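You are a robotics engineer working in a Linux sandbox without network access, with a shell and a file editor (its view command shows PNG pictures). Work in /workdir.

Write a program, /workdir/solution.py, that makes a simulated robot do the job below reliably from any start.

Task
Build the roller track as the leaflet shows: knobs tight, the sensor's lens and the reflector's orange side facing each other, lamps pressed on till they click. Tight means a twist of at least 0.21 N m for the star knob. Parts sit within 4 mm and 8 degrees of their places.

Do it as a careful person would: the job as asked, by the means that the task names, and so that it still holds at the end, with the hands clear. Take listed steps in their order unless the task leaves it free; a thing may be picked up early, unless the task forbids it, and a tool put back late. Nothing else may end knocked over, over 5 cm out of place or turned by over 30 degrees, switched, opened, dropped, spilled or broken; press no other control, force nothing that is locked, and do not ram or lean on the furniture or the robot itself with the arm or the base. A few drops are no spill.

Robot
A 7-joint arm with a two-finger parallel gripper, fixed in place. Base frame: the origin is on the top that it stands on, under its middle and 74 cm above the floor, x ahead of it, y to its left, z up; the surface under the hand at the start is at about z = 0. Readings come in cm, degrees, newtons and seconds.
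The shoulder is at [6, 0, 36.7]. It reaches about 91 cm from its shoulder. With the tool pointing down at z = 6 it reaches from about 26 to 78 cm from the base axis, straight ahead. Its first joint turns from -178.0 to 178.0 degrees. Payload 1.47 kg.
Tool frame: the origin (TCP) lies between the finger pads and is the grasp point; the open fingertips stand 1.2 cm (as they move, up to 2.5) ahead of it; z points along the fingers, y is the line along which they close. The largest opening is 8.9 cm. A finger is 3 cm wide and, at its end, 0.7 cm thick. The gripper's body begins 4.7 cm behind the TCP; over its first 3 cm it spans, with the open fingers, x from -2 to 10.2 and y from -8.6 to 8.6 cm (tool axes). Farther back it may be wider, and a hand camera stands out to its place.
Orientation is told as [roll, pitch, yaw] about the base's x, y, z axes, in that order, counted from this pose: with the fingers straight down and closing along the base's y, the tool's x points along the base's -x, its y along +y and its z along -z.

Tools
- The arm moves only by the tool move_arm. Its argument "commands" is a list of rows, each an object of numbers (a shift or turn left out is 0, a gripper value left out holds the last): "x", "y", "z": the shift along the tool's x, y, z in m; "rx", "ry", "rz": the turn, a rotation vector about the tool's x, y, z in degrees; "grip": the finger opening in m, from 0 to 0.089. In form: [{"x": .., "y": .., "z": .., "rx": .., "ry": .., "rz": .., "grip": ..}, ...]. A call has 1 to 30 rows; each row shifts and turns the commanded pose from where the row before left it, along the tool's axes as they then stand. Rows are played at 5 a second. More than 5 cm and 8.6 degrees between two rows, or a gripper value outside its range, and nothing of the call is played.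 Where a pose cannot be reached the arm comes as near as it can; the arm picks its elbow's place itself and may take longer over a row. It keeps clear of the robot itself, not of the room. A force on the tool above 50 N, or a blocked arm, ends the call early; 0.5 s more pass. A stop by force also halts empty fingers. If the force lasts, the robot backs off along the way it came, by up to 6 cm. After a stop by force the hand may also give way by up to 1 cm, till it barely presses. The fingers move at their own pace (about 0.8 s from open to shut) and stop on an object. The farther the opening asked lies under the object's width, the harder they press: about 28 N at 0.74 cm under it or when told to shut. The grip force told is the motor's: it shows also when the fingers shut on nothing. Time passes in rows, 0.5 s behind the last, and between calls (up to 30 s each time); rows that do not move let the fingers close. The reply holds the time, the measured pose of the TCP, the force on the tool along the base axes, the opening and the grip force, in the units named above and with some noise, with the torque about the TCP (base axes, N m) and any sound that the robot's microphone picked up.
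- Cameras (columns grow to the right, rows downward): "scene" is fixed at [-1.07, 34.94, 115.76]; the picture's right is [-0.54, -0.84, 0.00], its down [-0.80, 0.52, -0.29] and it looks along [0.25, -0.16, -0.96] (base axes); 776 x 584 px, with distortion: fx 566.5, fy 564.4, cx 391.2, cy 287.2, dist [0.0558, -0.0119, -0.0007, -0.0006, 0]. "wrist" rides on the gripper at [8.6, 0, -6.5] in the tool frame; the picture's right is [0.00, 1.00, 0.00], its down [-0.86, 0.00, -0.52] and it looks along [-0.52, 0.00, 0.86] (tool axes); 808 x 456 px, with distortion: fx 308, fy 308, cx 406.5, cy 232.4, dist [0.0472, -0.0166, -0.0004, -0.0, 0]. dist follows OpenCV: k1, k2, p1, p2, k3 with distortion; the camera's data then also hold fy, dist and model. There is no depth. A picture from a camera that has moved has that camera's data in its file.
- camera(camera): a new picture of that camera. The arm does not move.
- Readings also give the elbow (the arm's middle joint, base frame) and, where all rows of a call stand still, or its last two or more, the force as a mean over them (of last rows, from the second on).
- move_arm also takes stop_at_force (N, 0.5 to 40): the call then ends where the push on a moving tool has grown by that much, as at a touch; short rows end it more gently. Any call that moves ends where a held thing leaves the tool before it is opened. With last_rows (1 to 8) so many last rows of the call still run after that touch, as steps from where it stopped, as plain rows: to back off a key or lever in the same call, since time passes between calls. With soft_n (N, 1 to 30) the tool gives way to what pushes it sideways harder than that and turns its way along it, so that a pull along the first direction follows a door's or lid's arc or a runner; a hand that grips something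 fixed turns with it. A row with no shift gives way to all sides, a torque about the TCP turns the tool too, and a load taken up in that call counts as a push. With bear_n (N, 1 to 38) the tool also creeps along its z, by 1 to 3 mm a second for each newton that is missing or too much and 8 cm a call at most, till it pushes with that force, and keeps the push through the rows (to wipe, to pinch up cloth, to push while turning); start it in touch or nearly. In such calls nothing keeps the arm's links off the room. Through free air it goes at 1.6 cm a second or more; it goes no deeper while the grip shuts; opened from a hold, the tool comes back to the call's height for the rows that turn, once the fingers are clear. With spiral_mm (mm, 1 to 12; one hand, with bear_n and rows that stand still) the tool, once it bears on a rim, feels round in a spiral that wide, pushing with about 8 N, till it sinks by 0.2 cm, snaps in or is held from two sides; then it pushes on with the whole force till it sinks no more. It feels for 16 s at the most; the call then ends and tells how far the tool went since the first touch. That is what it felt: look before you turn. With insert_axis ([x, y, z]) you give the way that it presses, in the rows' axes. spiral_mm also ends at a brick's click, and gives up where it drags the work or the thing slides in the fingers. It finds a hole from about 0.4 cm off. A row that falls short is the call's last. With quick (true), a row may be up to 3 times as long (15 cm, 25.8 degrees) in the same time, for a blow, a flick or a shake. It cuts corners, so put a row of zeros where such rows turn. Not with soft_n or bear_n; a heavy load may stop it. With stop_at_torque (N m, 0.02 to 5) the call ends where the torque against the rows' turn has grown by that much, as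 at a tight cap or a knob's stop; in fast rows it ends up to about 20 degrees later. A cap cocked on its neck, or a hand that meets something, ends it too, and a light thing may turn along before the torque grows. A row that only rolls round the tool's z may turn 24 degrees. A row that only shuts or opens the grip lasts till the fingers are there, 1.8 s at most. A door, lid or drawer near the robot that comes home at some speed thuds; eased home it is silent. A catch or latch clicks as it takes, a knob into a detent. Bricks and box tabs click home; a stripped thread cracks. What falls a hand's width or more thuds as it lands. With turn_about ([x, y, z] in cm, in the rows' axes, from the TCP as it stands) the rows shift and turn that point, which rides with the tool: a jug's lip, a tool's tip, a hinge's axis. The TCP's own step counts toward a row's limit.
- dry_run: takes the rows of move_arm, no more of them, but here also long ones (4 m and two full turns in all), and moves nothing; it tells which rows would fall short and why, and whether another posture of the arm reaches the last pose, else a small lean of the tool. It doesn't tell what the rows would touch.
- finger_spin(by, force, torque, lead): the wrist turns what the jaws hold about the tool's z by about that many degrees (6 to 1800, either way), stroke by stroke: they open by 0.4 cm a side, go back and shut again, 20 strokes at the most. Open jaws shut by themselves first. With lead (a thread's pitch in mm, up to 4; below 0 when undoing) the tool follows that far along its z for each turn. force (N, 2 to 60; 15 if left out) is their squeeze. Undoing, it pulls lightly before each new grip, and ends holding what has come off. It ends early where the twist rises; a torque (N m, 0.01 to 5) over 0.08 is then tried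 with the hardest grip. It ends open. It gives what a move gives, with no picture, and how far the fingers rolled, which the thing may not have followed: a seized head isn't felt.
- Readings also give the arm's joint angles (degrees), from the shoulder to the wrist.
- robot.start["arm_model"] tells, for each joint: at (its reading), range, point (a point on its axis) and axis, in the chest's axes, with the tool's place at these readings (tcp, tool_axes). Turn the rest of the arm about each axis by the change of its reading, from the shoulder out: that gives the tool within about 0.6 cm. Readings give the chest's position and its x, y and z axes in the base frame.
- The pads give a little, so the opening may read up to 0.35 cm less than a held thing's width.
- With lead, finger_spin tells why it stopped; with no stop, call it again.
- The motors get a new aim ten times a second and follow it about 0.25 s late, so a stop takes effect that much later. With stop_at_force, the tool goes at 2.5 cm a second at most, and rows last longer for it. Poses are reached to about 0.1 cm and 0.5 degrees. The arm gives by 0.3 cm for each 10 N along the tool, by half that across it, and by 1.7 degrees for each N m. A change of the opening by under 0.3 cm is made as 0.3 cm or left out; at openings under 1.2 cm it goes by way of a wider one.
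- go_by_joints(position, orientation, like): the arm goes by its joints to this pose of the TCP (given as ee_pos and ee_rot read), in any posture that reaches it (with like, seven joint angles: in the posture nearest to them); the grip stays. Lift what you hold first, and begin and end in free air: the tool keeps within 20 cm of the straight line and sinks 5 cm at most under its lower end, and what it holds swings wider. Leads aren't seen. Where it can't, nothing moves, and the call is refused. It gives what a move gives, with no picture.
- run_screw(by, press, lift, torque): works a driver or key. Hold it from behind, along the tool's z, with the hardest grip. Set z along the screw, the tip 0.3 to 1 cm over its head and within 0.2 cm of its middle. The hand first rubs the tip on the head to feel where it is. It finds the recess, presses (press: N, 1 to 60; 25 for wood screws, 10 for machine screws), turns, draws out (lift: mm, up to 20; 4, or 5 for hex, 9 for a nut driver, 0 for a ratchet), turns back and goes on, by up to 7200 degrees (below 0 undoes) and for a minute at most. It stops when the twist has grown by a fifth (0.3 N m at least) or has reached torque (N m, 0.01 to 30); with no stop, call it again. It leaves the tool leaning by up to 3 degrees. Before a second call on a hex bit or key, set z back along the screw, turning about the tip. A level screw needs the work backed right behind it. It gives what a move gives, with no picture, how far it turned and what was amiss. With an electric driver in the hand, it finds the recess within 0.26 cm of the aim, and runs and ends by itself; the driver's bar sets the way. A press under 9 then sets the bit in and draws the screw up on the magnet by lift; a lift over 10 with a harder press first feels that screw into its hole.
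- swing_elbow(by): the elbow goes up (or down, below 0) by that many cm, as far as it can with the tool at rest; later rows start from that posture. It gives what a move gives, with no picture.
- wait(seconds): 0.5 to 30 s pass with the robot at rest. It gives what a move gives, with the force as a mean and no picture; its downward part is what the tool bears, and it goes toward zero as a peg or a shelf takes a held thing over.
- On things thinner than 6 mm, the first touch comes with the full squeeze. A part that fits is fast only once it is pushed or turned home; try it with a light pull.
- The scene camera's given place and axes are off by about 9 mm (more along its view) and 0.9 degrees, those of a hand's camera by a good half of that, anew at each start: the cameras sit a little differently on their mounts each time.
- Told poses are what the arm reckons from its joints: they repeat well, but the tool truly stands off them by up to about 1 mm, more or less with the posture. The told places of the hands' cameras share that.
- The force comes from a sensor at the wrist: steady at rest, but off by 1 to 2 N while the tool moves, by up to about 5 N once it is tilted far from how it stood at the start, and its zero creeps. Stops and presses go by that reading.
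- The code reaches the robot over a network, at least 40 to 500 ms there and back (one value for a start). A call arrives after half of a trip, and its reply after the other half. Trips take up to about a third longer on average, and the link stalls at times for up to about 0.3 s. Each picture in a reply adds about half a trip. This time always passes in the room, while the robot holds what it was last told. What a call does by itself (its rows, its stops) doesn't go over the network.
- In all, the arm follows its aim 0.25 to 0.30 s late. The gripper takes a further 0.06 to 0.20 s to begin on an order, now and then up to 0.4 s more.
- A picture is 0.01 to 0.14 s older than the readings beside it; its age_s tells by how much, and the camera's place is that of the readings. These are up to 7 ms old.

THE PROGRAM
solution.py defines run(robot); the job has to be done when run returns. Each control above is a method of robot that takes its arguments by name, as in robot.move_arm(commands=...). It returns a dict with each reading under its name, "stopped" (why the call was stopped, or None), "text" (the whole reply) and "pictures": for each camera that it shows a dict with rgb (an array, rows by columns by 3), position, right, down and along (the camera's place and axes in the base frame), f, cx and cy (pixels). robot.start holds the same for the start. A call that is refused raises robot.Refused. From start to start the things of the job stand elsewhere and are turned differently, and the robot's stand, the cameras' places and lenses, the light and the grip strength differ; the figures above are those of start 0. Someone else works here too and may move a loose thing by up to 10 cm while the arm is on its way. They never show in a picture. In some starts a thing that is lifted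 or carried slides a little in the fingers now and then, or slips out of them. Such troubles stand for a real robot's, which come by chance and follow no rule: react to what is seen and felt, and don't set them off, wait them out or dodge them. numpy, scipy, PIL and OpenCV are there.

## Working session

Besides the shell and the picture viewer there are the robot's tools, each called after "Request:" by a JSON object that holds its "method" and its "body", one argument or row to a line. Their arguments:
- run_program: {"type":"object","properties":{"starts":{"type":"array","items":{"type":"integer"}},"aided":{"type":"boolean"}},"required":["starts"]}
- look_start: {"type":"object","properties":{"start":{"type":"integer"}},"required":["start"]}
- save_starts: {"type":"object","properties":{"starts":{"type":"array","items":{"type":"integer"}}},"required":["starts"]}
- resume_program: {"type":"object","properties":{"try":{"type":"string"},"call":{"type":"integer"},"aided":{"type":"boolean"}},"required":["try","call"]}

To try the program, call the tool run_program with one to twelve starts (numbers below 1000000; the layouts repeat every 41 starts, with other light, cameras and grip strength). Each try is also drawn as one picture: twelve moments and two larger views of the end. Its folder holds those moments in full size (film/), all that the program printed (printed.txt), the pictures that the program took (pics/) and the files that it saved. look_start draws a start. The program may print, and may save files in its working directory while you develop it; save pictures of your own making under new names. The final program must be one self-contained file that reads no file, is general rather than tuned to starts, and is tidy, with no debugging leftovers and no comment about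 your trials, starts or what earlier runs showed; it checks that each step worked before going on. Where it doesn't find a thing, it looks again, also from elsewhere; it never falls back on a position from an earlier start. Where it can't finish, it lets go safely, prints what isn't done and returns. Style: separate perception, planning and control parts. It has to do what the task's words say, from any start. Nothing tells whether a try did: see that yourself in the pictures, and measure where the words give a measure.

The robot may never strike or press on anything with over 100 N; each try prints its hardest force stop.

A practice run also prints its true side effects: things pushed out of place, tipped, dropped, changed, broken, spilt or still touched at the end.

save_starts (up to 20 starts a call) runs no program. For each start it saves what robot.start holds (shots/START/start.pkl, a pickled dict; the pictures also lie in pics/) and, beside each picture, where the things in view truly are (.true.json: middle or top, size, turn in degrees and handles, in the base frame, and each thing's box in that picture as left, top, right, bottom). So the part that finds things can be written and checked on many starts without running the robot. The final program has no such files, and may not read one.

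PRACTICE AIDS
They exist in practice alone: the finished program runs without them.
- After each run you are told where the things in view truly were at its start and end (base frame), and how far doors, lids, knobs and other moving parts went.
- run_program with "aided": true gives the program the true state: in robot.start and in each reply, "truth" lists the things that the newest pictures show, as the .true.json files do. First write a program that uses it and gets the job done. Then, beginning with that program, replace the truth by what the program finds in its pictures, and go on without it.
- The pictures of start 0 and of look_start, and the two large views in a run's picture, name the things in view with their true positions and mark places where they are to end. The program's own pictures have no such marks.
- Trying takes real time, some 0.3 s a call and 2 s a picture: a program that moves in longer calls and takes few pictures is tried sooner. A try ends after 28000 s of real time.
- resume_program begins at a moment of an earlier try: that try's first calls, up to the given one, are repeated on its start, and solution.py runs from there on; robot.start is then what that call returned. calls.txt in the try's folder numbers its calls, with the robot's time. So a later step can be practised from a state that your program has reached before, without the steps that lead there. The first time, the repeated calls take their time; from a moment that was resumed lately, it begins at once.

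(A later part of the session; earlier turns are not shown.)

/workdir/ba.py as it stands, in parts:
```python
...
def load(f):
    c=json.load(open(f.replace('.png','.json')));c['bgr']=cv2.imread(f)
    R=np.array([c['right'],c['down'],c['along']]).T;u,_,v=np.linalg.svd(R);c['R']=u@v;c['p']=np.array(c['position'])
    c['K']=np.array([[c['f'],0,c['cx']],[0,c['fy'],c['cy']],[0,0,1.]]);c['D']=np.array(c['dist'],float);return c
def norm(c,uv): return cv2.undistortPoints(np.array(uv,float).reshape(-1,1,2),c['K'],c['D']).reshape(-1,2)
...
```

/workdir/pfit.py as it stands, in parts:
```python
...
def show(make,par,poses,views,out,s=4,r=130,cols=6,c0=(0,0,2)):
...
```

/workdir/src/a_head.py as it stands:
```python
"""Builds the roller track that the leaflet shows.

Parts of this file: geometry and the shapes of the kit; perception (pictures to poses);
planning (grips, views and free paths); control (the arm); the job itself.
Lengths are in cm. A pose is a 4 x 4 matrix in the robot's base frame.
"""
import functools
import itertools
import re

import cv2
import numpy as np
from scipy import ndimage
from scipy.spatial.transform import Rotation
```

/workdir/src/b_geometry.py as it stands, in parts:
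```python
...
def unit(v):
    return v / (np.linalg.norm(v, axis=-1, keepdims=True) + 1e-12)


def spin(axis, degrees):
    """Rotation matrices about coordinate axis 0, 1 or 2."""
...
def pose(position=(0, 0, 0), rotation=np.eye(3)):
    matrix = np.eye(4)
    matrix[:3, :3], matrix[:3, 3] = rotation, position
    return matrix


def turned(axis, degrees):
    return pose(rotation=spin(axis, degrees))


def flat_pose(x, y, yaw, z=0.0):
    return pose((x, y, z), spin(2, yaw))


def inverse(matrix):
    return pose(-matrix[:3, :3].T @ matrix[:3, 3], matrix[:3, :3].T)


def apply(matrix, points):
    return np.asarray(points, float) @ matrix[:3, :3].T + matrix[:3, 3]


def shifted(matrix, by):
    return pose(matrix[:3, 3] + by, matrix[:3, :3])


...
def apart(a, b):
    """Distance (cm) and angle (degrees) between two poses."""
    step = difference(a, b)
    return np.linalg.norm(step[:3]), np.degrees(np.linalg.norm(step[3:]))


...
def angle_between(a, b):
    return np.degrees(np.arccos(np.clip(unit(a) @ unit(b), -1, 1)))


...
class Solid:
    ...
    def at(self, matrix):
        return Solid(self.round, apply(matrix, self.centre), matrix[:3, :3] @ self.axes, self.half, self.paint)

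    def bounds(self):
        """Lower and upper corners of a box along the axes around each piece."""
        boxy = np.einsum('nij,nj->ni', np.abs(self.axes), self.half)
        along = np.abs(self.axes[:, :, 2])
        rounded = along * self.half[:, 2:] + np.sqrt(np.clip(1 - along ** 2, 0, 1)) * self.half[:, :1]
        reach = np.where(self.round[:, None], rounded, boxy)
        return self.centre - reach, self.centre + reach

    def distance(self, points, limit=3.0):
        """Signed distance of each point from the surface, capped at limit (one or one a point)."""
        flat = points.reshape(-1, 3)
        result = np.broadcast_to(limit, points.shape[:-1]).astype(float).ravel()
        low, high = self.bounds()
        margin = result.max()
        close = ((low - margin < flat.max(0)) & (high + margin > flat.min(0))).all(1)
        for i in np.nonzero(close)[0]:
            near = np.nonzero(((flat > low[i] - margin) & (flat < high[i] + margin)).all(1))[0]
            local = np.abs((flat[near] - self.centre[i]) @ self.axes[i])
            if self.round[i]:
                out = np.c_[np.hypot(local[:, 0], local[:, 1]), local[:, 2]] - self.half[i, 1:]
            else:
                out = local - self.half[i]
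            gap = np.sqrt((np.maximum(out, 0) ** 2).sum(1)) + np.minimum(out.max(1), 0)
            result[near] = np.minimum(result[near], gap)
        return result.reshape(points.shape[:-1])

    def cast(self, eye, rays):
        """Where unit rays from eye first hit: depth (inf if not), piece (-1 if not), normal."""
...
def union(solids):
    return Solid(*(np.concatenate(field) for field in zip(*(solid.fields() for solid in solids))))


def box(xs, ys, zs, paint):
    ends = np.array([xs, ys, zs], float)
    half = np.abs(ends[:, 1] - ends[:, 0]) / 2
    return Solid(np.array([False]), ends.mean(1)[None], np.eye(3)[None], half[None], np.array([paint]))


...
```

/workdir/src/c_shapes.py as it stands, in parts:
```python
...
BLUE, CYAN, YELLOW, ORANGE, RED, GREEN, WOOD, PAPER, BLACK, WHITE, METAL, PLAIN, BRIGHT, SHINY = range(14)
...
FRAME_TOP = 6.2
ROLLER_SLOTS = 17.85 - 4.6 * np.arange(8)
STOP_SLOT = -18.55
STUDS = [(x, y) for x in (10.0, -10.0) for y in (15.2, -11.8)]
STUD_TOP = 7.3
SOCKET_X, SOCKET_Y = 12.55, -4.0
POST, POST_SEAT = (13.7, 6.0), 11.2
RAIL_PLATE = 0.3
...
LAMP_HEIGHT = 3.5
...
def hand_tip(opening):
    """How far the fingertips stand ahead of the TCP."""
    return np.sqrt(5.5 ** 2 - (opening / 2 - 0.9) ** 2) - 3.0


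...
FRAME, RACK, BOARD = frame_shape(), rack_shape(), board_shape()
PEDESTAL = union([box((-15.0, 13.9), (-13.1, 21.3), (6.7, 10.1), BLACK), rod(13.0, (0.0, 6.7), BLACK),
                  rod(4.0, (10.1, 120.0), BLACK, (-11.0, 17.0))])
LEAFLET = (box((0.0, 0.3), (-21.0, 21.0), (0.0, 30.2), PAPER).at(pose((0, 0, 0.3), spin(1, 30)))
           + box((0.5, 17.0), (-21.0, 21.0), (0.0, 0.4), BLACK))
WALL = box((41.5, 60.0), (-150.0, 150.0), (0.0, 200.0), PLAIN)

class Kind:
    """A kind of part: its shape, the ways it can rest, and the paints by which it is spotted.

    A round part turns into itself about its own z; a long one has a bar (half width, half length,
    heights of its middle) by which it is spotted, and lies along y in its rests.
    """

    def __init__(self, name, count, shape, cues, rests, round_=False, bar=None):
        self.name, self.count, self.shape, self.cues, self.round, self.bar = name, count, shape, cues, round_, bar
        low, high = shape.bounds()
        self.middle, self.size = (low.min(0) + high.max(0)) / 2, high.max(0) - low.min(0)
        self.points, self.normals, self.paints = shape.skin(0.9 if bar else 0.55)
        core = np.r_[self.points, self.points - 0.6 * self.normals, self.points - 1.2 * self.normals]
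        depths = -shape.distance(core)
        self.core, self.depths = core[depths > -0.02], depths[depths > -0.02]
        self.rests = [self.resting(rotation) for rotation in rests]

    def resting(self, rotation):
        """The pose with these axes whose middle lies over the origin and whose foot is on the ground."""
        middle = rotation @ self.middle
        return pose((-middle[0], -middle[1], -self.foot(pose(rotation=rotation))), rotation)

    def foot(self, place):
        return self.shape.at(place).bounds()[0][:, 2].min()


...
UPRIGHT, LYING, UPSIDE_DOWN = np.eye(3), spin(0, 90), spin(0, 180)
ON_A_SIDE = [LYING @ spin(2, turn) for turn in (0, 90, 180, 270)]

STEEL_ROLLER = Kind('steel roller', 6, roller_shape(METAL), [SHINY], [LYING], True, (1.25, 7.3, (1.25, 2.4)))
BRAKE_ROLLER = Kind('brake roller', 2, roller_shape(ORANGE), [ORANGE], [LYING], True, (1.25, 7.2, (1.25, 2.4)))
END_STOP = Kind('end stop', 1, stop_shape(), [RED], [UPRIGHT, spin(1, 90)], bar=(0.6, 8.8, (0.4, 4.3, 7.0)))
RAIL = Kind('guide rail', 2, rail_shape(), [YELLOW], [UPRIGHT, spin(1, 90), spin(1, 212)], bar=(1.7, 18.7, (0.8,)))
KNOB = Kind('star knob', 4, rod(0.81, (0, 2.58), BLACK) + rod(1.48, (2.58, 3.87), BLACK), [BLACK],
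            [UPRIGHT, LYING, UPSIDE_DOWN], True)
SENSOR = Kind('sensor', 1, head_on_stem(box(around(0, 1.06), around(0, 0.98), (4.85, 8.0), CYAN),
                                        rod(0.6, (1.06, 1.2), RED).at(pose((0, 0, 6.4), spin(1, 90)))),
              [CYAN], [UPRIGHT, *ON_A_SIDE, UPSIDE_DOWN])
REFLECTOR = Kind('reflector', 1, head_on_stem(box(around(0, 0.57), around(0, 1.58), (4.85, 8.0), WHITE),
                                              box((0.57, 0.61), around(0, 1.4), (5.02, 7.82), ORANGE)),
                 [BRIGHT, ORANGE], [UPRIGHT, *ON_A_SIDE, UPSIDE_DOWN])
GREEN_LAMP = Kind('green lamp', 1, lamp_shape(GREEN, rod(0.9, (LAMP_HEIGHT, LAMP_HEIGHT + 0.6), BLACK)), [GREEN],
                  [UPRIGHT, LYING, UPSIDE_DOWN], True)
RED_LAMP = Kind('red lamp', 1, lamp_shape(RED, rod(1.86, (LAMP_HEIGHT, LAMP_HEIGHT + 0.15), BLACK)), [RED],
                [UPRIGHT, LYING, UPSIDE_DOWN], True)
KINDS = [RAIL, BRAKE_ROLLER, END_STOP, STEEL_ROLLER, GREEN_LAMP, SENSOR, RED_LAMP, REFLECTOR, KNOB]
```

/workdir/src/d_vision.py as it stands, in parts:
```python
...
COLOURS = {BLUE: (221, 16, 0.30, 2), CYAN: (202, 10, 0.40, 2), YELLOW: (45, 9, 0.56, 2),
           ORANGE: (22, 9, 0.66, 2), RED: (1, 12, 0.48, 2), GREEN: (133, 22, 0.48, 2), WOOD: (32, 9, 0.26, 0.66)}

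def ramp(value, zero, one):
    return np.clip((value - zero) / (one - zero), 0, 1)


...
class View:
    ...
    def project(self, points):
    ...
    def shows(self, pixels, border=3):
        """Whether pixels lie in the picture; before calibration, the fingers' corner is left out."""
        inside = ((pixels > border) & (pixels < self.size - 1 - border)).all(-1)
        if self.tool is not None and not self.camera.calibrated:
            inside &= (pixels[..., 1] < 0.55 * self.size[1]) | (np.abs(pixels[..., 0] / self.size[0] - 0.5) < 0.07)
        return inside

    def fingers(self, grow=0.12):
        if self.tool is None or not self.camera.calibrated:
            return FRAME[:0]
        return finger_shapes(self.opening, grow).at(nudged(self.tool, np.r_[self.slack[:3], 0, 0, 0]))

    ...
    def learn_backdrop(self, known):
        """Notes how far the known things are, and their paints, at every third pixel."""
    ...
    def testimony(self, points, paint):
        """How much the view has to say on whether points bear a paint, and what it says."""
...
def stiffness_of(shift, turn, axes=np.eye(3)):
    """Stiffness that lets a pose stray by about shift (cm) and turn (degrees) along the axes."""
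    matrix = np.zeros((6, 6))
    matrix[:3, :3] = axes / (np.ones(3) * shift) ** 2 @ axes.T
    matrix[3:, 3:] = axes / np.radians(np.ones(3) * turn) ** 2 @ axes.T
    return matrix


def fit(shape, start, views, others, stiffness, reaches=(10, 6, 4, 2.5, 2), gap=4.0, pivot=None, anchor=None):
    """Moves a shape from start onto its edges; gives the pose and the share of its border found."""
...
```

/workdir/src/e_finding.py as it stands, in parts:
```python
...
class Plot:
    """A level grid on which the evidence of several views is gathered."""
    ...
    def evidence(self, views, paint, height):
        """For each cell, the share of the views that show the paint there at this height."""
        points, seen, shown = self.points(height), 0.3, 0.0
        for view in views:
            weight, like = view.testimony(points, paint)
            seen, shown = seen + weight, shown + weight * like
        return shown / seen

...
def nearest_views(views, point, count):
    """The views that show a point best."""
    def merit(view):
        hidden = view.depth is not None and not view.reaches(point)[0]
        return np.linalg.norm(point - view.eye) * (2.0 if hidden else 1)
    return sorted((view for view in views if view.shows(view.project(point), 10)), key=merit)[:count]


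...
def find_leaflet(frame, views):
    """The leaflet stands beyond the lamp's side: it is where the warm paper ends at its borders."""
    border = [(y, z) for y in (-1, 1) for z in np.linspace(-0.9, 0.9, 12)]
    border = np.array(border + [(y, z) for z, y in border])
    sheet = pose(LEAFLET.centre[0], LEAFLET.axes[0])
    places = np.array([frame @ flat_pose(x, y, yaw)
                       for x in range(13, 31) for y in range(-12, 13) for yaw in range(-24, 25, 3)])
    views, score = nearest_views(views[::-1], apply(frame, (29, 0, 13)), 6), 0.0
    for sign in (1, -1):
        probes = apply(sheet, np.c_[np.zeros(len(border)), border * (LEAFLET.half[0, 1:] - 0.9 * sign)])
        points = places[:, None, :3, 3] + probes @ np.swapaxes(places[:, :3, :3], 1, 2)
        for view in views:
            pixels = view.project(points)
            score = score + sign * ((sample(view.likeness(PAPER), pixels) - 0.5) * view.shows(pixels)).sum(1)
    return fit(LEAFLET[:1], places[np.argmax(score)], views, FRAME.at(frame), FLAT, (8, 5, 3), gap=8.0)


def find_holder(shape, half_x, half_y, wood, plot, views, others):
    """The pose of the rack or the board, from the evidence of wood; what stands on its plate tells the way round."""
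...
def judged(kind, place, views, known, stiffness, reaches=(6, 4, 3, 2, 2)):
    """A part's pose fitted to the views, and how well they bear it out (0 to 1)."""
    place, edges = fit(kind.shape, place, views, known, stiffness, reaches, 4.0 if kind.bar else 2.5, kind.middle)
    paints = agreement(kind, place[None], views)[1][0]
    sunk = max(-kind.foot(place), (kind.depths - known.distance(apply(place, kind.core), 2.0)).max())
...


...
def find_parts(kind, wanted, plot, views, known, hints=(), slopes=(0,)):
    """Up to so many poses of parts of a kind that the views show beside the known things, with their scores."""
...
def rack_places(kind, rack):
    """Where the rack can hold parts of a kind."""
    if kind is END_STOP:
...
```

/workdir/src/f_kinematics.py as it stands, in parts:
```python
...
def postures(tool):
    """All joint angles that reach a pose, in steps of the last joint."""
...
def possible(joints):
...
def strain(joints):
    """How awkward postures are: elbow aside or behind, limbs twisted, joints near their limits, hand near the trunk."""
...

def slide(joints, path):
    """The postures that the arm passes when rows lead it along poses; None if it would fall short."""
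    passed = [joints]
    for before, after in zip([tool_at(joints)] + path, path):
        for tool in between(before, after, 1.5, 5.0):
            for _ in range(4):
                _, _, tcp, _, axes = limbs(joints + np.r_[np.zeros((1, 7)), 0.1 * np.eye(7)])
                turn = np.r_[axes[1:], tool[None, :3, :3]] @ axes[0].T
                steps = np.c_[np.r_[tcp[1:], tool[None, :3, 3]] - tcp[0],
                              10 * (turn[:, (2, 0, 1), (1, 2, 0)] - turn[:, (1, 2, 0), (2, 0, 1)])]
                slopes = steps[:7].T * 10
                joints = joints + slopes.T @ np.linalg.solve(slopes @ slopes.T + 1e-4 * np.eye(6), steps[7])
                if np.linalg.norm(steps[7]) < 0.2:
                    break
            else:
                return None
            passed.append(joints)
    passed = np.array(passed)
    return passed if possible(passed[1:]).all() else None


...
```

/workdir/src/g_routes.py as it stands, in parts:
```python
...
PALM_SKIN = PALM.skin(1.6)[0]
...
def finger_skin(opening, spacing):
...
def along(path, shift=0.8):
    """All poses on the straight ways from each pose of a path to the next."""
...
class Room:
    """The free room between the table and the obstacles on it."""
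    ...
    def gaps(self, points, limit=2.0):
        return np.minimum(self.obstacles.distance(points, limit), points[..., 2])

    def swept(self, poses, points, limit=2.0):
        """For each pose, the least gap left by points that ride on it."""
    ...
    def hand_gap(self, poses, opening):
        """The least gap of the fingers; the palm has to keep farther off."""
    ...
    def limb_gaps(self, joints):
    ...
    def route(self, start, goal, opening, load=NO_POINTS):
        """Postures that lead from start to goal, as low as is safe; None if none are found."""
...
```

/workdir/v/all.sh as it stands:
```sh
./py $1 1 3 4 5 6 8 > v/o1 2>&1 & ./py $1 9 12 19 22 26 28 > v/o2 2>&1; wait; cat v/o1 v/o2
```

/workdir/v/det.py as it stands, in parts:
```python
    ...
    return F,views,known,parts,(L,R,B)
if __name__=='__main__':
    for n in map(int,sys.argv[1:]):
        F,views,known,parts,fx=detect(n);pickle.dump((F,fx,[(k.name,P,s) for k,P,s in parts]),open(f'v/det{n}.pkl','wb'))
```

```bash
cd /workdir && ./py v/miss.py 4:4 12:4 6:4 22:5 22:6 && ./py -c "
import cv2;im=cv2.imread('v/show.png');cv2.imwrite('v/show.png',cv2.resize(im,None,fx=.8,fy=.8,interpolation=cv2.INTER_AREA))"
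```

```text
4 green lamp [  0.56 -48.85   3.2 ] [] [(0, array([ 0.2,  0. , -0.4]), np.float64(0.43))]
12 green lamp [ 26.03 -31.22   3.2 ] [] [(0, array([ 0. ,  0.3, -0.4]), np.float64(0.4)), (1, array([-1.5, -4.2, -1.8]), np.float64(0.03))]
6 green lamp [ 14.26 -37.04   2.05] [] [(0, array([-0.2, -0.4, -0.7]), np.float64(0.53))]
22 sensor [ 22.62 -37.96   5.2 ] [] [(0, array([-0.1, -0. ,  2.4]), np.float64(0.54)), (2, array([-0.6,  0.5, -2.8]), np.float64(0.47))]
22 red lamp [ 30.04 -14.11   1.83] [] [(1, array([ 0.9,  0.1, -0.4]), np.float64(0.57)), (4, array([0.9, 1.6, 1. ]), np.float64(0.57)), (12, array([ 0.9, -1.9,  1. ]), np.float64(0.57))]
```

View /workdir/v/show.png

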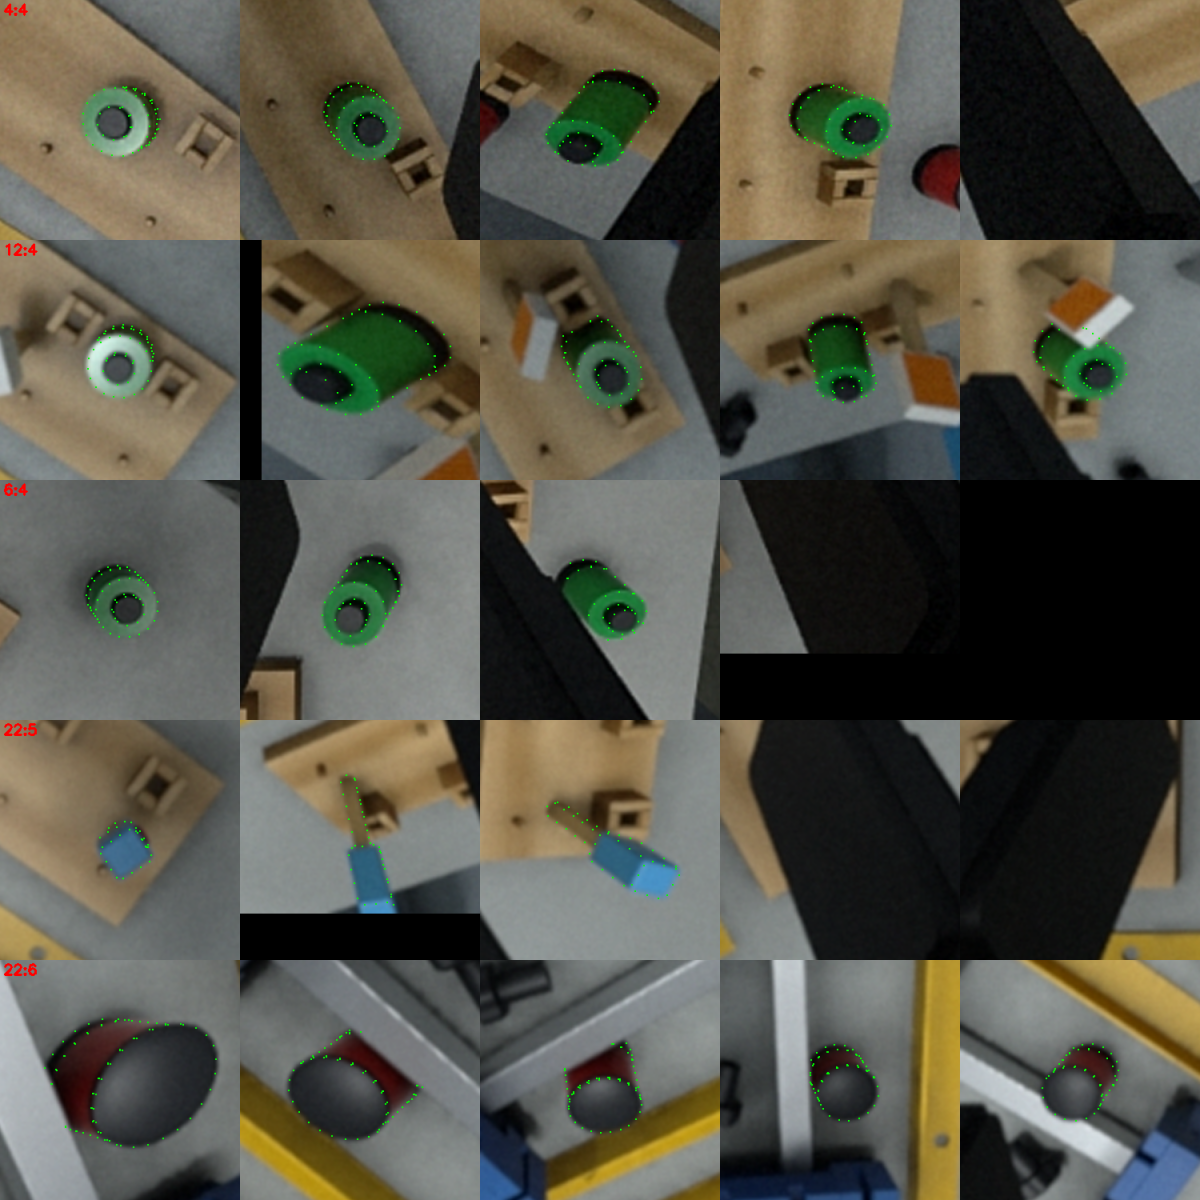

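```bash
cd /workdir && python3 - <<'EOF'
s=open('src/d_vision.py').read()
s=s.replace("GREEN: (133, 22, 0.48, 2)","GREEN: (133, 20, 0.24, 2)")
open('src/d_vision.py','w').write(s)
s=open('src/c_shapes.py').read()
s=s.replace("STOP_SLOT = -18.55","STOP_SLOT = -18.52").replace("SOCKET_X, SOCKET_Y = 12.55, -4.0","SOCKET_X, SOCKET_Y = 12.55, -3.95")
s=s.replace("WALL = box(","BENCH = np.array([42.0, 60.0])\nWALL = box(")
s=s.replace('''    heights of its middle) by which it is spotted, and lies along y in its rests.
    """

    def __init__(self, name, count, shape, cues, rests, round_=False, bar=None):
        self.name, self.count, self.shape, self.cues, self.round, self.bar = name, count, shape, cues, round_, bar
''','''    heights of its middle) by which it is spotted, and lies along y in its rests. A mark is the paint
    that tells its front.
    """

    def __init__(self, name, count, shape, cues, rests, round_=False, bar=None, mark=None):
        self.name, self.count, self.shape, self.cues = name, count, shape, cues
        self.round, self.bar, self.mark = round_, bar, mark
''')
s=s.replace("[CYAN], [UPRIGHT, *ON_A_SIDE, UPSIDE_DOWN])","[CYAN], [UPRIGHT, *ON_A_SIDE, UPSIDE_DOWN], mark=RED)")
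s=s.replace("[BRIGHT, ORANGE], [UPRIGHT, *ON_A_SIDE, UPSIDE_DOWN])","[BRIGHT, ORANGE], [UPRIGHT, *ON_A_SIDE, UPSIDE_DOWN], mark=ORANGE)")
s=s.replace("(1.25, 7.3, (1.25, 2.4))","(1.25, 7.3, (1.25, 2.4, 4.5, 7.0))").replace("(1.25, 7.2, (1.25, 2.4))","(1.25, 7.2, (1.25, 2.4, 4.5, 7.0))")
s=s.replace("bar=(1.7, 18.7, (0.8,))","bar=(1.7, 18.7, (0.8, 4.0, 7.5))")
s+='''

class Step:
    """A step of the leaflet: where a part goes in the frame's axes, and how it is fixed there.

    The part first meets the frame entry cm above its place; the hand may lean by so many degrees.
    """

    def __init__(self, name, kind, position, rotation, entry, lean, fixing='laid'):
        self.name, self.kind, self.place = name, kind, pose(position, rotation)
        self.entry, self.lean, self.fixing = entry, lean, fixing


def leaflet_steps():
    steps = [Step(f'roller {i + 1}', STEEL_ROLLER if i < 6 else BRAKE_ROLLER, (0, y, 5.3), spin(1, 90), 1.2, 42)
             for i, y in enumerate(ROLLER_SLOTS)]
    steps.append(Step('end stop', END_STOP, (0, STOP_SLOT, 6.5), spin(2, 90), 3.2, 42))
    steps += [Step(f'{side} guide rail', RAIL, (x, 1.7, FRAME_TOP), spin(2, turn), 1.1, 42)
              for side, x, turn in (('far', 10, 180), ('near', -10, 0))]
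    steps += [Step(f'star knob {i + 1}', KNOB, (x, y, FRAME_TOP + RAIL_PLATE), UPRIGHT, 0.8, 1, 'screwed')
              for i, (x, y) in enumerate(STUDS)]
    return steps + [Step('reflector', REFLECTOR, (SOCKET_X, SOCKET_Y, 4.2), spin(2, 180), 2.0, 42),
                    Step('sensor', SENSOR, (-SOCKET_X, SOCKET_Y, 4.2), UPRIGHT, 2.0, 42),
                    Step('green lamp', GREEN_LAMP, (*POST, POST_SEAT), UPRIGHT, 0.65, 1, 'clicked'),
                    Step('red lamp', RED_LAMP, (*POST, POST_SEAT + LAMP_HEIGHT + 0.1), UPRIGHT, 0.6, 1, 'clicked')]


STEPS = leaflet_steps()
TRACK = union([step.kind.shape.at(step.place) for step in STEPS])
'''
open('src/c_shapes.py','w').write(s)
s=open('src/b_geometry.py').read()
s=s.replace('''    def bounds(self):
        """Lower''','''    @functools.cached_property
    def bounds(self):
        """Lower''').replace("self.bounds()","self.bounds")
open('src/b_geometry.py','w').write(s)
s=open('src/c_shapes.py').read()
s=s.replace(".bounds()",".bounds");open('src/c_shapes.py','w').write(s)
EOF
python3 --version; git mv 2>/dev/null; mv src/f_kinematics.py src/g_kinematics.py; mv src/g_routes.py src/h_routes.py
cat > src/f_scene.py <<'EOF'


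# ======================================================================================
# Perception: what is known to be where
# ======================================================================================

RESTING = stiffness_of((1, 1, 0.06), (1, 1, 10))


class Part:
    def __init__(self, kind, place, score):
        self.kind, self.pose, self.score = kind, place, score
        self.step = None
        self.front_known = kind.mark is None
        self.trusted = False

    def solid(self):
        return self.kind.shape.at(self.pose)

    def middle(self):
        return apply(self.pose, self.kind.middle)


def facing(kind, place, views):
    """The pose turned about the stem so that the mark is where the views show it, and whether they leave no doubt."""
    front = (kind.paints == kind.mark) & (kind.normals[:, 0] > 0.9)
    options = [place @ turned(2, turn) for turn in range(0, 360, 90 if kind is SENSOR else 180)]
    votes = np.zeros(len(options))
    for (i, option), view in itertools.product(enumerate(options), views):
        points = apply(option, kind.points[front])
        weight, like = view.testimony(points, kind.mark)
        votes[i] += np.mean(weight * ramp(unit(view.eye - points) @ option[:3, 0], 0.1, 0.5) * (like - 0.35))
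    second, first = np.sort(votes)[-2:]
    return options[votes.argmax()], first - second > 0.15


def misfit(step, place, frame):
    """How far (cm, degrees) a part's pose is from its place in the track."""
    kind, goal = step.kind, frame @ step.place
    far = np.linalg.norm(apply(place, kind.middle) - apply(goal, kind.middle))
    if kind.round:
        turn = angle_between(place[:3, 2], goal[:3, 2])
        return far, min(turn, 180 - turn) if kind.bar else turn
    return far, min(apart(place, goal @ turned(2, turn))[1] for turn in ((0, 180) if kind is END_STOP else (0,)))


class Scene:
    """The frame, the furniture and the parts, as the pictures have shown them."""

    def __init__(self, frame):
        self.frame = frame
        self.backdrop = self.furniture = FRAME.at(frame) + PEDESTAL
        self.rack = None
        self.parts = []

    def solid(self, *without):
        return union([self.furniture] + [part.solid() for part in self.parts if part not in without])

    def obstacles(self, *without):
        return self.solid(*without) + WALL.at(self.frame)

    def loose(self, kind=None):
        return [part for part in self.parts if part.step is None and kind in (None, part.kind)]

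    def fitted(self, step):
        return next((part for part in self.parts if part.step is step), None)

    def missing(self, kind):
        return kind.count - sum(part.kind is kind for part in self.parts)

    def prepare(self, views, *without):
        fitted = [part.solid() for part in self.parts if part.step and part not in without]
        for view in views:
            view.learn_backdrop(union([self.backdrop] + fitted))

    def find_furniture(self, views):
        self.backdrop = union([FRAME.at(self.frame), PEDESTAL, LEAFLET.at(find_leaflet(self.frame, views))])
        self.prepare(views)
        plot = Plot(self.frame, *(BENCH - 2))
        wood = plot.evidence(views, WOOD, 1.0)
        laden = ndimage.grey_closing(np.maximum(wood, plot.evidence(views, ORANGE, 1.8)), 9)
        self.rack = find_holder(RACK, 18, 9.45, laden, plot, views, self.backdrop)
        wood *= RACK.at(self.rack).distance(plot.points(0.5)) > 2
        board = find_holder(BOARD, 15, 5.5, wood, plot, views, self.backdrop)
        self.furniture = union([self.backdrop, RACK.at(self.rack), BOARD.at(board)])

    def search(self, views, forgotten, spot=None, slopes=(0,)):
        """Drops some parts, then looks for all that are missing: about a spot, or on the whole bench."""
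        self.parts = [part for part in self.parts if part not in forgotten]
        self.prepare(views)
        plot = Plot(self.frame, *(BENCH - 2)) if spot is None else Plot(pose(spot * (1, 1, 0)), 30, 30)
        for kind in KINDS:
            if self.missing(kind):
                hints = rack_places(kind, self.rack) + [part.pose for part in forgotten if part.kind is kind]
                for place, score in find_parts(kind, self.missing(kind), plot, views, self.solid(), hints, slopes):
                    self.parts.append(self.made_out(Part(kind, place, score), views))

    def made_out(self, part, views):
        """Settles which way a newly found part faces."""
        if part.kind.mark is not None:
            place, part.front_known = facing(part.kind, part.pose, views)
            part.pose, part.score = judged(part.kind, place, nearest_views(views, part.middle(), 5), self.solid(part),
                                           RESTING, (3, 2, 2))
        return part

    def exposure(self, part, view):
        """The share of a part's near side that a view can show."""
        points = apply(part.pose, part.kind.points)
        points = points[((view.eye - points) * (part.kind.normals @ part.pose[:3, :3].T)).sum(1) > 0][::3]
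        depth = (self.solid(part) + view.fingers()).cast(view.eye, unit(points - view.eye))[0]
        return np.mean(view.shows(view.project(points)) & (depth > np.linalg.norm(points - view.eye, axis=1) - 0.3))

    def refitted(self, part, view):
        """A resting part's pose and score by one close view."""
        fits = [judged(part.kind, part.pose, [view], self.solid(part), RESTING, reaches)
                for reaches in ((4, 3, 2, 2), (12, 8, 5, 3, 2, 2))]
        return fits[0] if fits[0][1] > fits[1][1] - 0.05 else fits[1]

    def strays(self, view, target):
        """The loose parts about a target that a view does not show where they were."""
        near = [part for part in self.loose() if part is not target and not part.trusted
                and part.solid().distance(target.middle()[None], 20)[0] < 16 and self.exposure(part, view) > 0.6]
        return [part for part in near if self.refitted(part, view)[1] < 0.2]

    def held_pose(self, part, grip, view):
        """Where a view shows the part in the fingers: the tool's pose in the part's axes, and a score."""
        start = view.tool @ inverse(grip.tool)
        stiffness = stiffness_of((0.6, 0.04, 0.4), (0.7, 8, 0.7), view.tool[:3, :3])
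        fits = [fit(part.kind.shape, start, [view], self.solid(part), stiffness, reaches, 4.0, grip.point)
                for reaches in ((5, 3, 2, 2), (28, 18, 12, 8, 5, 3, 2, 2))]
        place, score = fits[0] if fits[0][1] > fits[1][1] - 0.05 else fits[1]
        return inverse(place) @ view.tool, score

    def frame_near(self, step, views, held):
        """The frame's pose as close views have it about a step's place; this takes out the arm's own error."""
        others = union([part.solid() for part in self.parts if part.step] + [held])
        place, score = fit(FRAME, self.frame, views, others, stiffness_of((0.15, 0.15, 0.05), (0.1, 0.1, 0.15)),
                           (5, 3, 2, 2), 4.0, step.place[:3, 3])
        return place if score > 0.2 else self.frame
EOF
cat > src/i_grips.py <<'EOF'


# ======================================================================================
# Planning: grips, and the stations where parts are taken and left
# ======================================================================================

Grip = collections.namedtuple('Grip', 'tool point width cost')
Station = collections.namedtuple('Station', 'cost place tool opening empty loaded empty_joints loaded_joints')
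Move = collections.namedtuple('Move', 'part grip pick drop step')

HOVER = 9.0
LEAST_GAP, AMPLE_GAP = 0.05, 0.45
SLIGHT_TILTS, ALL_TILTS = (0, -12, 12, -25, 25, -40, 40), range(-180, 180, 10)
# Where on the pads the pinched point may lie (the tool's x and z), and the cost of that.
PAD_SPOTS = [(0, 1.0, 0), (0, 1.75, 0.3), (-0.8, 1.75, 0.7), (0.8, 1.75, 0.7), (-1.2, 2.15, 3), (1.2, 2.15, 3)]
PALM_CORNERS = np.array([(x, y, z) for y in (-1, 1) for x, y, z in
                         ((10.9, 1.4 * y, -6.3), (10.9, 1.4 * y, -10), (2.8, 5.2 * y, -4.7), (-2, 5.2 * y, -4.7))])


def pinches(kind):
    """Where a part can be pinched: point, closing line, way of the fingers, width and cost."""
    if kind in (STEEL_ROLLER, BRAKE_ROLLER):
        return [((0, 0, at), X, Y, 2.5, 0) for at in (0, -2, 2, -4, 4, -5.5, 5.5)]
    if kind is END_STOP:
        return [((0, at, 2.2), X, -Z, 0.4, 0) for at in (0, -2.5, 2.5)]
    if kind is RAIL:
        return [((2.1, at, 1.4), X, -Z, 0.3, 0) for at in (0, -3, 3, -5.5, 5.5, -8, 8, -11, 11)]
    if kind is KNOB:
        return [((0, 0, 3.25), X, -Z, 3.0, 0), ((0, 0, 1.1), X, -Z, 1.62, 1.5)]
    if kind in (SENSOR, REFLECTOR):
        return [(((kind.middle @ line) * line + 6.5 * Z), line, -Z, kind.size @ line, cost)
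                for line, cost in ((Y, 0), (X, 0.5))] + [((0, 0, 3.2), line, -Z, 0.96, 3) for line in (X, Y)]
    return [((0, 0, 2.2), X, -Z, 3.7, 0)]


@functools.lru_cache(maxsize=None)
def grips(kind):
    """All ways to hold a kind of part. A rail is best held off its middle, where the camera sees a hole."""
    found = []
    for (point, line, way, width, cost), side, tilt, (x, z, spot_cost) in itertools.product(
            pinches(kind), (1, -1), SLIGHT_TILTS if kind.bar else ALL_TILTS, PAD_SPOTS):
        axes = np.c_[np.cross(side * line, way), side * line, way] @ spin(1, tilt)
        tool = pose(point - axes @ (x, 0, z), axes)
        hand = np.r_[finger_skin(round(width + 0.15, 1), 0.5), PALM_SKIN]
        if (side > 0 or kind.bar or not kind.round) and kind.shape.distance(apply(tool, hand), 0.5).min() > 0:
            lever = (kind.middle - point) @ axes[:, 0] + (5.5 if kind is RAIL else 0)
            found.append(Grip(tool, np.array(point, float), width, cost + spot_cost + (lever / 2.8) ** 2 * bool(kind.bar)))
    return found


def suits(grip, step):
    """Whether a grip can do a step's fixing: turning and pressing need the tool on the part's axis."""
    if step.fixing == 'laid':
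        return True
    return np.hypot(*grip.tool[:2, 3]) < 0.05 and (step.fixing == 'clicked' or grip.tool[2, 3] > 4.8)


def like_poses(kind):
    """The turns that leave a part looking the same."""
    spins = [turned(2, turn) for turn in range(0, 360, 10 if kind.round else 180 if kind is END_STOP else 360)]
    return np.array(spins + [turn @ turned(0, 180) for turn in spins if kind.round and kind.bar])


def ways_out(kind, place, room):
    """Ways to lift a part clear, as lists of motions: straight up, else first a little up and aside."""
    points = apply(place, kind.points)
    slack = min(room.gaps(points).min(), 0) - 0.12
    up = [pose(height * Z) for height in np.arange(0.3, HOVER, 0.5)]
    if room.swept(up, points).min() > slack:
        return [[np.eye(4), pose(HOVER * Z)]]
    hub, length, chance = pose(apply(place, kind.middle)), kind.size.max(), np.random.default_rng(0)
    sidesteps = np.c_[chance.normal(0, 1, (4000, 2)) * chance.choice((1.5, 4, 0.4 * length), (4000, 1)),
                      chance.choice((0, 0, 8, 30), 4000) * chance.normal(0, 1, 4000), chance.choice((0.4, 1, 1.7, 2.4), 4000)]
    sidesteps = sidesteps[np.argsort(np.linalg.norm(sidesteps * (1, 1, length / 110, 1), axis=1))]
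    found = []
    for batch in np.split(sidesteps, 40):
        ends = np.array([hub @ flat_pose(*sidestep) @ inverse(hub) for sidestep in batch])
        for height in (0, 2, 4, 1, 3, 5, 7):
            ends = ends[room.swept(pose(height * Z) @ ends, points, 0.5) > 0.3] if len(ends) else ends
        for end in ends:
            way = [np.eye(4), pose(end[2, 3] * Z), end, shifted(end, HOVER * Z)]
            poses = [step @ inverse(hub) for step in along([motion @ hub for motion in way], 0.4)]
            if all(apart(end @ hub, other[2] @ hub)[0] > 1.5 for other in found) and room.swept(poses, points, 0.5).min() > slack:
                found.append(way)
        if len(found) >= 5:
            break
    return found[:5]


class Site:
    """One end of a move: the poses that the part may have there, and the room about them."""

    def __init__(self, kind, places, costs, obstacles, failures, ways=None, lean=62):
        alike = like_poses(kind)
        self.kind, self.room, self.failures, self.lean = kind, Room(obstacles), failures, lean
        self.places = (np.array(places)[:, None] @ alike).reshape(-1, 4, 4)
        self.costs = np.repeat(costs, len(alike))
        self.ways = [[np.eye(4), pose(HOVER * Z)]] if ways is None else ways

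    def prospects(self, grip):
        """A lower bound on the cost of each pose with a grip; endless where the hand would meet the bench."""
        tools = self.places @ grip.tool
        lean, roll = np.degrees([np.arccos(np.clip(-tools[:, 2, 2], -1, 1)), np.arcsin(np.clip(tools[:, 2, 1], -1, 1))])
        tips = [(x, y * (grip.width / 2 + 0.65), hand_tip(grip.width)) for x in (-1.55, 1.55) for y in (-1, 1)]
        above = [(tools[:, 2, :3] @ np.transpose(points)).min(1) + tools[:, 2, 3] for points in (tips, PALM_CORNERS)]
        costs = self.costs + (lean / 22) ** 2 + (roll / 20) ** 2 + 0.5 * (1 - (tools[:, :2, 0] * unit(tools[:, :2, 3])).sum(1))
        for failure in self.failures:
            costs = costs + 4 * ((np.linalg.norm(tools[:, :3, 3] - failure[:3, 3], axis=1) < 1.5)
                                 & ((tools[:, :3, :3] * failure[:3, :3]).sum((1, 2)) > 2.9))
        return np.where((lean < self.lean) & (above[0] > 0.1) & (above[1] > 0.8), costs, np.inf)

    def best_station(self, grip, bound=np.inf):
        prospects, best = self.prospects(grip), None
        for i in np.argsort(prospects)[:60]:
            if not prospects[i] + 1.0 < bound:
                break
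            station = self.station(self.places[i], grip, prospects[i], bound)
            if station:
                best, bound = station, station.cost
        return best

    def station(self, place, grip, cost, bound):
        tool = place @ grip.tool
        if self.room.hand_gap([tool], grip.width) < LEAST_GAP:
            return None
        options = [(joints, effort / 3) for joints, effort in easy_postures(tool) if cost + effort / 3 < bound]
        if not options:
            return None
        gap, opening, empty = self.empty_way(place, tool, grip.width)
        ways = ([motion @ tool for motion in way] for way in self.ways if gap > LEAST_GAP)
        loaded = next((way for way in ways if self.room.hand_gap(along(way), grip.width) > LEAST_GAP), None)
        cost += (max(AMPLE_GAP - gap, 0) / 0.17) ** 2
        for joints, effort in options:
            if loaded and cost + effort < bound:
                passed = [slide(joints, way[1:]) for way in (empty, loaded)]
                if all(postures_ is not None and self.room.limb_gaps(postures_).min() > 1 for postures_ in passed):
                    return Station(cost + effort, place, tool, opening, empty, loaded, passed[0][-1], passed[1][-1])
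        return None

    def empty_way(self, place, tool, width):
        """The roomiest way for the open hand away from a part: its least gap, the opening and the poses."""
        room, back = Room(self.room.obstacles + self.kind.shape.at(place)), -tool[:3, 2]
        ways = [[back * HOVER]] if back[2] > 0.999 else [[back * HOVER], [Z * HOVER], [back * 3.5, back * 3.5 + Z * 7]]
        best = (-np.inf, None, None)
        for opening in sorted({max(width + spare, 1.4) for spare in (1.8, 1.2, 0.75)}, reverse=True):
            there = min(room.hand_gap([tool], opening), AMPLE_GAP)
            for way in ways:
                if there > max(best[0], LEAST_GAP) + 0.02:
                    path = [tool] + [shifted(tool, by) for by in way]
                    if room.hand_gap(path[-1:], opening) < 0.95:
                        path.append(shifted(path[-1], 5 * Z))
                    gap = min(room.hand_gap(along(path), opening), AMPLE_GAP)
                    best = (gap, opening, path) if gap > best[0] else best
        return best


class Planner:
    """Chooses the next move toward a step: the fitting itself, a regrip on the bench, or making room."""

    def __init__(self, scene):
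        self.scene = scene
        self.failures = []

    def source(self, part, *without, extra=None):
        obstacles = self.scene.obstacles(part, *without)
        obstacles = obstacles if extra is None else obstacles + extra
        return Site(part.kind, [part.pose], [0.0], obstacles, self.failures, ways_out(part.kind, part.pose, Room(obstacles)))

    def destination(self, part, step, *without):
        return Site(step.kind, [self.scene.frame @ step.place], [0.0], self.scene.obstacles(part, *without), self.failures,
                    lean=step.lean)

    def parking(self, part, rests):
        """A site on the bare bench, in easy reach and well away from other things."""
        kind, frame = part.kind, self.scene.frame
        obstacles = self.scene.obstacles(part)
        cells = np.array([(x, y, 0) for x in np.arange(-36.0, 30, 4) for y in np.arange(-52.0, 53, 4)])
        places = np.array([frame @ flat_pose(x, y, yaw) @ rest for (x, y, _), rest in itertools.product(cells, rests)
                           for yaw in range(0, 360, 360 if kind.round and abs(rest[2, 2]) > 0.9 else 30)])
        costs = (((np.linalg.norm(places[:, :2, 3], axis=1) - 48) / 11) ** 2
                 + np.linalg.norm(places[:, :3, 3] - part.middle(), axis=1) / 25
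                 + (not kind.bar) * np.maximum((places[:, :2, 2] * unit(places[:, :2, 3])).sum(1), 0))
        points = places[:, None, :3, 3] + kind.points[::len(kind.points) // 24] @ np.swapaxes(places[:, :3, :3], 1, 2)
        free = np.minimum((obstacles + TRACK.at(frame)).distance(points, 9.0).min(1),
                          2 * (BENCH - np.abs(apply(inverse(frame), points)[..., :2])).min((1, 2)) - 3)
        costs = np.where(free > 2.5, costs + (np.maximum(9 - free, 0) / 2.5) ** 2, np.inf)
        best = np.argsort(costs)[:6 if kind.round and len(rests) == 1 and not kind.bar else 70]
        return Site(kind, places[best], costs[best] - costs[best[0]], obstacles, self.failures)

    def transfer(self, part, source, target, step=None):
        """The cheapest move of a part between two sites, or None."""
        options = [(grip, source.prospects(grip).min()) for grip in grips(part.kind) if step is None or suits(grip, step)]
        options = [(grip, here, target.prospects(grip).min()) for grip, here in options if here < np.inf and source.ways]
        best, bound = None, np.inf
        for grip, here, there in sorted(options, key=lambda option: option[0].cost + option[1] + option[2]):
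            if not grip.cost + here + there + 2.0 < bound:
                break
            pick = source.best_station(grip, bound - grip.cost - there)
            drop = pick and target.best_station(grip, bound - grip.cost - pick.cost)
            if drop:
                best, bound = Move(part, grip, pick, drop, step), grip.cost + pick.cost + drop.cost
        return best

    def put_aside(self, part, source=None):
        """A move of a part to the bare bench: upright if it can be, else on its side, else as it is."""
        source, rests = source or self.source(part), part.kind.rests
        choices = [rests[:1]] if part.kind.bar else [rests[:1], rests[1:-1], rests[-1:]]
        return next(filter(None, (self.transfer(part, source, self.parking(part, choice)) for choice in choices)), None)

    def next_move(self, step):
        scene, goal = self.scene, apply(self.scene.frame, step.place[:3, 3])
        parts = sorted(scene.loose(step.kind), key=lambda part: np.linalg.norm(part.middle() - goal) - 10 * part.score
                       - 100 * (not step.kind.bar and part.pose[2, 2] > 0.9))
        sources = {}
        for part in parts:
            sources[part] = self.source(part)
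            move = self.transfer(part, sources[part], self.destination(part, step), step)
            if move:
                return move
        moves = itertools.chain((self.put_aside(part, sources[part]) for part in parts),
                                (self.make_room(part) for part in parts))
        return next(filter(None, moves), None)

    def make_room(self, part):
        """A move that takes a neighbour out of the way of a part that cannot be picked."""
        points = apply(part.pose, part.kind.points)
        gaps = {other: other.solid().distance(points, 12.0).min() for other in self.scene.loose() if other is not part}
        near = sorted((other for other in gaps if gaps[other] < 11), key=gaps.get)
        decisive = [other for other in near if self.put_aside(part, self.source(part, other))]
        return next(filter(None, map(self.put_aside, decisive or near)), None)

    def in_the_way(self):
        """The loose parts that the growing track would cover or shut in."""
        track, frame = TRACK.at(self.scene.frame), self.scene.frame
        found = []
        for part in self.scene.loose():
            local = np.abs(apply(inverse(frame) @ part.pose, part.kind.points)[:, :2])
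            if ((local < (9.0, 20.5)).all(1).mean() > 0.2 or track.distance(apply(part.pose, part.kind.points)).min() < 0.3
                    or ((local < (19.0, 26.0)).all(1).any() and not self.put_aside(part, self.source(part, extra=track))
                        and self.put_aside(part))):
                found.append(part)
        return found
EOF
python3 - <<'EOF'
import re
s=open('/workdir/src/a_head.py').read()
s=s.replace("import functools","import collections\nimport functools");open('/workdir/src/a_head.py','w').write(s)
s=open('/workdir/src/e_finding.py').read()
s=s.replace("FLAT, (8, 5, 3), gap=8.0)","FLAT, (8, 5, 3), gap=8.0)[0]");open('/workdir/src/e_finding.py','w').write(s)
s=open('/workdir/src/g_kinematics.py').read()
s=s.replace('''def slide(joints''','''def easy_postures(tool, count=3):
    """A few unlike postures for a pose with their strains, the easiest first."""
    options = postures(tool)
    options = options[possible(options)] if len(options) else options
    efforts, found = strain(options) if len(options) else np.zeros(0), []
    while len(options) and len(found) < count:
        found.append((options[efforts.argmin()], efforts.min()))
        unlike = np.abs(options - found[-1][0]).max(1) > 35
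        options, efforts = options[unlike], efforts[unlike]
    return found


def slide(joints''');open('/workdir/src/g_kinematics.py','w').write(s)
s=open('/workdir/src/h_routes.py').read()
s=s.replace("self.obstacles.distance(points, limit), points[..., 2])","self.obstacles.distance(points, limit), points[..., 2] + 0.25)")
open('/workdir/src/h_routes.py','w').write(s)
EOF
cat > v/plan.py <<'EOF'
from dev import *
K={k.name:k for k in KINDS}
def scene_of(n):
    F,(L,R,B),parts=pickle.load(open(f'v/det{n}.pkl','rb'));sc=Scene(F)
    sc.furniture=union([FRAME.at(F),PEDESTAL,LEAFLET.at(L),RACK.at(R),BOARD.at(B)]);sc.rack=R
    sc.parts=[Part(K[a],P,s) for a,P,s in parts];return sc
def lean(T): return int(round(angle_between(T[:3,2],-Z)))
def show(m,t):
    return f"{m.part.kind.name[:4]}{'>'+m.step.name[-1] if m.step else '_park'}[{lean(m.pick.tool)},{lean(m.drop.tool)} c{m.grip.cost+m.pick.cost+m.drop.cost:.0f}{' side' if len(m.pick.loaded)>2 else ''}{'' if t<3 else ' %.0fs'%t}]"
if __name__=='__main__':
  for n in map(int,sys.argv[1:]):
    sc=scene_of(n);pl=Planner(sc);t0=time.time();out=[];q=np.array([92.6,-41.9,-60.5,118.0,-35.7,86.4,-137.9])
    def do(m,t):
        global q
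        s=show(m,time.time()-t)
        if Room(sc.obstacles()).route(q,m.pick.empty_joints,m.pick.opening) is None: s+='!NOROUTE1'
        if Room(sc.obstacles(m.part)).route(m.pick.loaded_joints,m.drop.loaded_joints,m.grip.width,apply(inverse(m.grip.tool),m.part.kind.points[::4])) is None: s+='!NOROUTE2'
        q=m.drop.empty_joints;m.part.pose=m.drop.place;m.part.step=m.step
        if not m.step or m.grip.cost+m.pick.cost+m.drop.cost>7 or '!' in s or 'side' in s or 's]' in s: out.append(s)
    for p in pl.in_the_way():
        t=time.time();m=pl.put_aside(p) or pl.make_room(p)
        if m: do(m,t)
        else: out.append('**STUCK '+p.kind.name)
    out.append(f'({time.time()-t0:.0f}s)|')
    for st in STEPS:
        for k in range(5):
            t=time.time();m=pl.next_move(st)
            if not m: out.append(f'**NONE {st.name} {time.time()-t:.0f}s');break
            do(m,t)
            if m.step: break
    print(n,' '.join(out),f'{time.time()-t0:.0f}s',flush=True)
EOF
timeout 500 ./py v/plan.py 1
```

```text
Python 3.13.15
1 red _park[0,0 c1] star_park[10,0 c4] (6s)| brak>7[2,0 c1 side] guid>l[0,0 c7] guid>l[0,0 c3]!NOROUTE2 star_park[50,40 c10]!NOROUTE1 star_park[50,40 c10] star_park[50,40 c10]!NOROUTE2 star_park[8,10 c1] star_park[40,50 c10] sens>r[50,40 c14] 24s
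```

```bash
cd /workdir && timeout 570 bash v/all.sh v/plan.py | sed 's/star_park\[[45]0,[45]0 c[0-9]*\] //g'
```

```text
1 red _park[0,0 c1] star_park[10,0 c4] (6s)| brak>7[2,0 c1 side] guid>l[0,0 c7] guid>l[0,0 c3]!NOROUTE2 star_park[50,40 c10]!NOROUTE1 star_park[50,40 c10]!NOROUTE2 star_park[8,10 c1] sens>r[50,40 c14] 24s
3 star_park[0,0 c3] (2s)| star_park[30,60 c11] star_park[30,60 c11] gree_park[50,40 c10] 9s
4 guid_park[0,0 c2 7s] star_park[0,0 c1] (11s)| stee>1[0,0 c4 4s] star_park[31,60 c14] star_park[50,40 c10 4s] star_park[50,40 c12 4s] **NONE star knob 4 4s 33s
5 sens_park[0,0 c1] star_park[30,0 c11] (7s)| star_park[50,40 c11 3s]!NOROUTE1!NOROUTE2 star_park[0,0 c0] star_park[0,0 c0] star_park[0,0 c0] star_park[0,0 c0] star_park[31,60 c11]!NOROUTE1 star_park[40,50 c11]!NOROUTE1 43s
6 star_park[0,0 c1] guid_park[0,0 c2 5s]!NOROUTE2 (16s)| brak>7[20,0 c5 side] guid>l[0,0 c3]!NOROUTE2 star_park[10,0 c2] star_park[50,40 c11]!NOROUTE1 **NONE star knob 4 1s 37s
8 (1s)| guid>l[12,12 c12] star_park[31,60 c14] sens>r[0,0 c2]!NOROUTE2 gree_park[40,50 c9]!NOROUTE1 red _park[40,50 c9] 20s
9 stee_park[10,0 c1 side] (3s)| guid>l[0,0 c3]!NOROUTE2 star_park[61,30 c12] star_park[31,60 c13] refl>r[46,40 c10] 18s
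12 guid_park[0,0 c1 side] stee_park[0,0 c1] star_park[0,0 c6] (8s)| guid>l[0,0 c2 12s] star_park[30,60 c12 53s] star_park[0,0 c1] star_park[50,40 c11]!NOROUTE1 82s
19 stee_park[0,0 c1] (20s)| end _park[0,0 c0 4s] guid>l[0,0 c3]!NOROUTE2 guid>l[0,0 c3]!NOROUTE2 sens_park[41,50 c12] 43s
22 red _park[0,0 c1] star_park[0,0 c1] (3s)| stee>1[0,0 c4 3s] star_park[10,0 c2] star_park[30,60 c12] star_park[50,40 c10]!NOROUTE1 star_park[10,0 c1] 18s
26 star_park[10,0 c7] star_park[28,20 c12] (8s)| guid>l[0,0 c26 side] star_park[30,0 c10 4s] star_park[36,60 c20 3s] star_park[0,0 c0 3s] star_park[0,0 c0] star_park[0,0 c0 3s] 34s
28 (12s)| guid>l[0,0 c3]!NOROUTE2 star_park[10,0 c5]!NOROUTE1 star_park[50,40 c10]!NOROUTE2 star_park[36,60 c17] star_park[40,50 c10]!NOROUTE1!NOROUTE2 **NONE sensor 5s 40s
```

```bash
cd /workdir && cat > v/why.py <<'EOF'
from v.plan import *
for n in (1,3,4,5,6,8,9,12,19,22,26,28):
    sc=scene_of(n);F=sc.frame;o=[]
    for st in STEPS[11:15]:
        room=Room(union([sc.furniture,WALL.at(F)]+[s.kind.shape.at(F@s.place) for s in STEPS[:11]]))
        g=[g for g in grips(KNOB) if suits(g,st) and g.tool[2,2]<-.99][0];r=collections.Counter()
        for S in like_poses(KNOB):
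            T=F@st.place@S@g.tool
            if room.hand_gap([T],3.0)<.05: r['gap']+=1;continue
            ps=easy_postures(T)
            if not ps: r['ik']+=1;continue
            sl=[slide(q,[shifted(T,9*Z)]) for q,e in ps];ok=[s for s in sl if s is not None]
            if not ok: r['slide']+=1;continue
            if max(room.limb_gaps(s).min() for s in ok)<1: r['limb']+=1;continue
            r['ok']+=1
        o.append(dict(r))
    print(n,F[:2,3].round(0),o[2:])
EOF
./py v/why.py
```

```text
1 [33.  9.] [{'ok': 36}, {'ok': 31, 'ik': 5}]
3 [33.  4.] [{'ok': 36}, {'ok': 34, 'ik': 2}]
4 [ 29. -17.] [{'ok': 36}, {'ok': 36}]
5 [32. 14.] [{'ok': 35, 'slide': 1}, {'ok': 30, 'ik': 6}]
6 [32. 14.] [{'ok': 35, 'slide': 1}, {'ok': 30, 'ik': 6}]
8 [33. 19.] [{'ok': 36}, {'ok': 32, 'ik': 4}]
9 [33.  9.] [{'ok': 36}, {'ok': 31, 'ik': 5}]
12 [33. 14.] [{'ok': 35, 'slide': 1}, {'ok': 30, 'ik': 6}]
19 [32.  9.] [{'ok': 36}, {'ok': 31, 'ik': 5}]
22 [32.  4.] [{'ok': 36}, {'ok': 33, 'ik': 3}]
26 [33. 14.] [{'ok': 35, 'slide': 1}, {'ok': 30, 'ik': 6}]
28 [33.  9.] [{'ok': 36}, {'ok': 31, 'ik': 5}]
```

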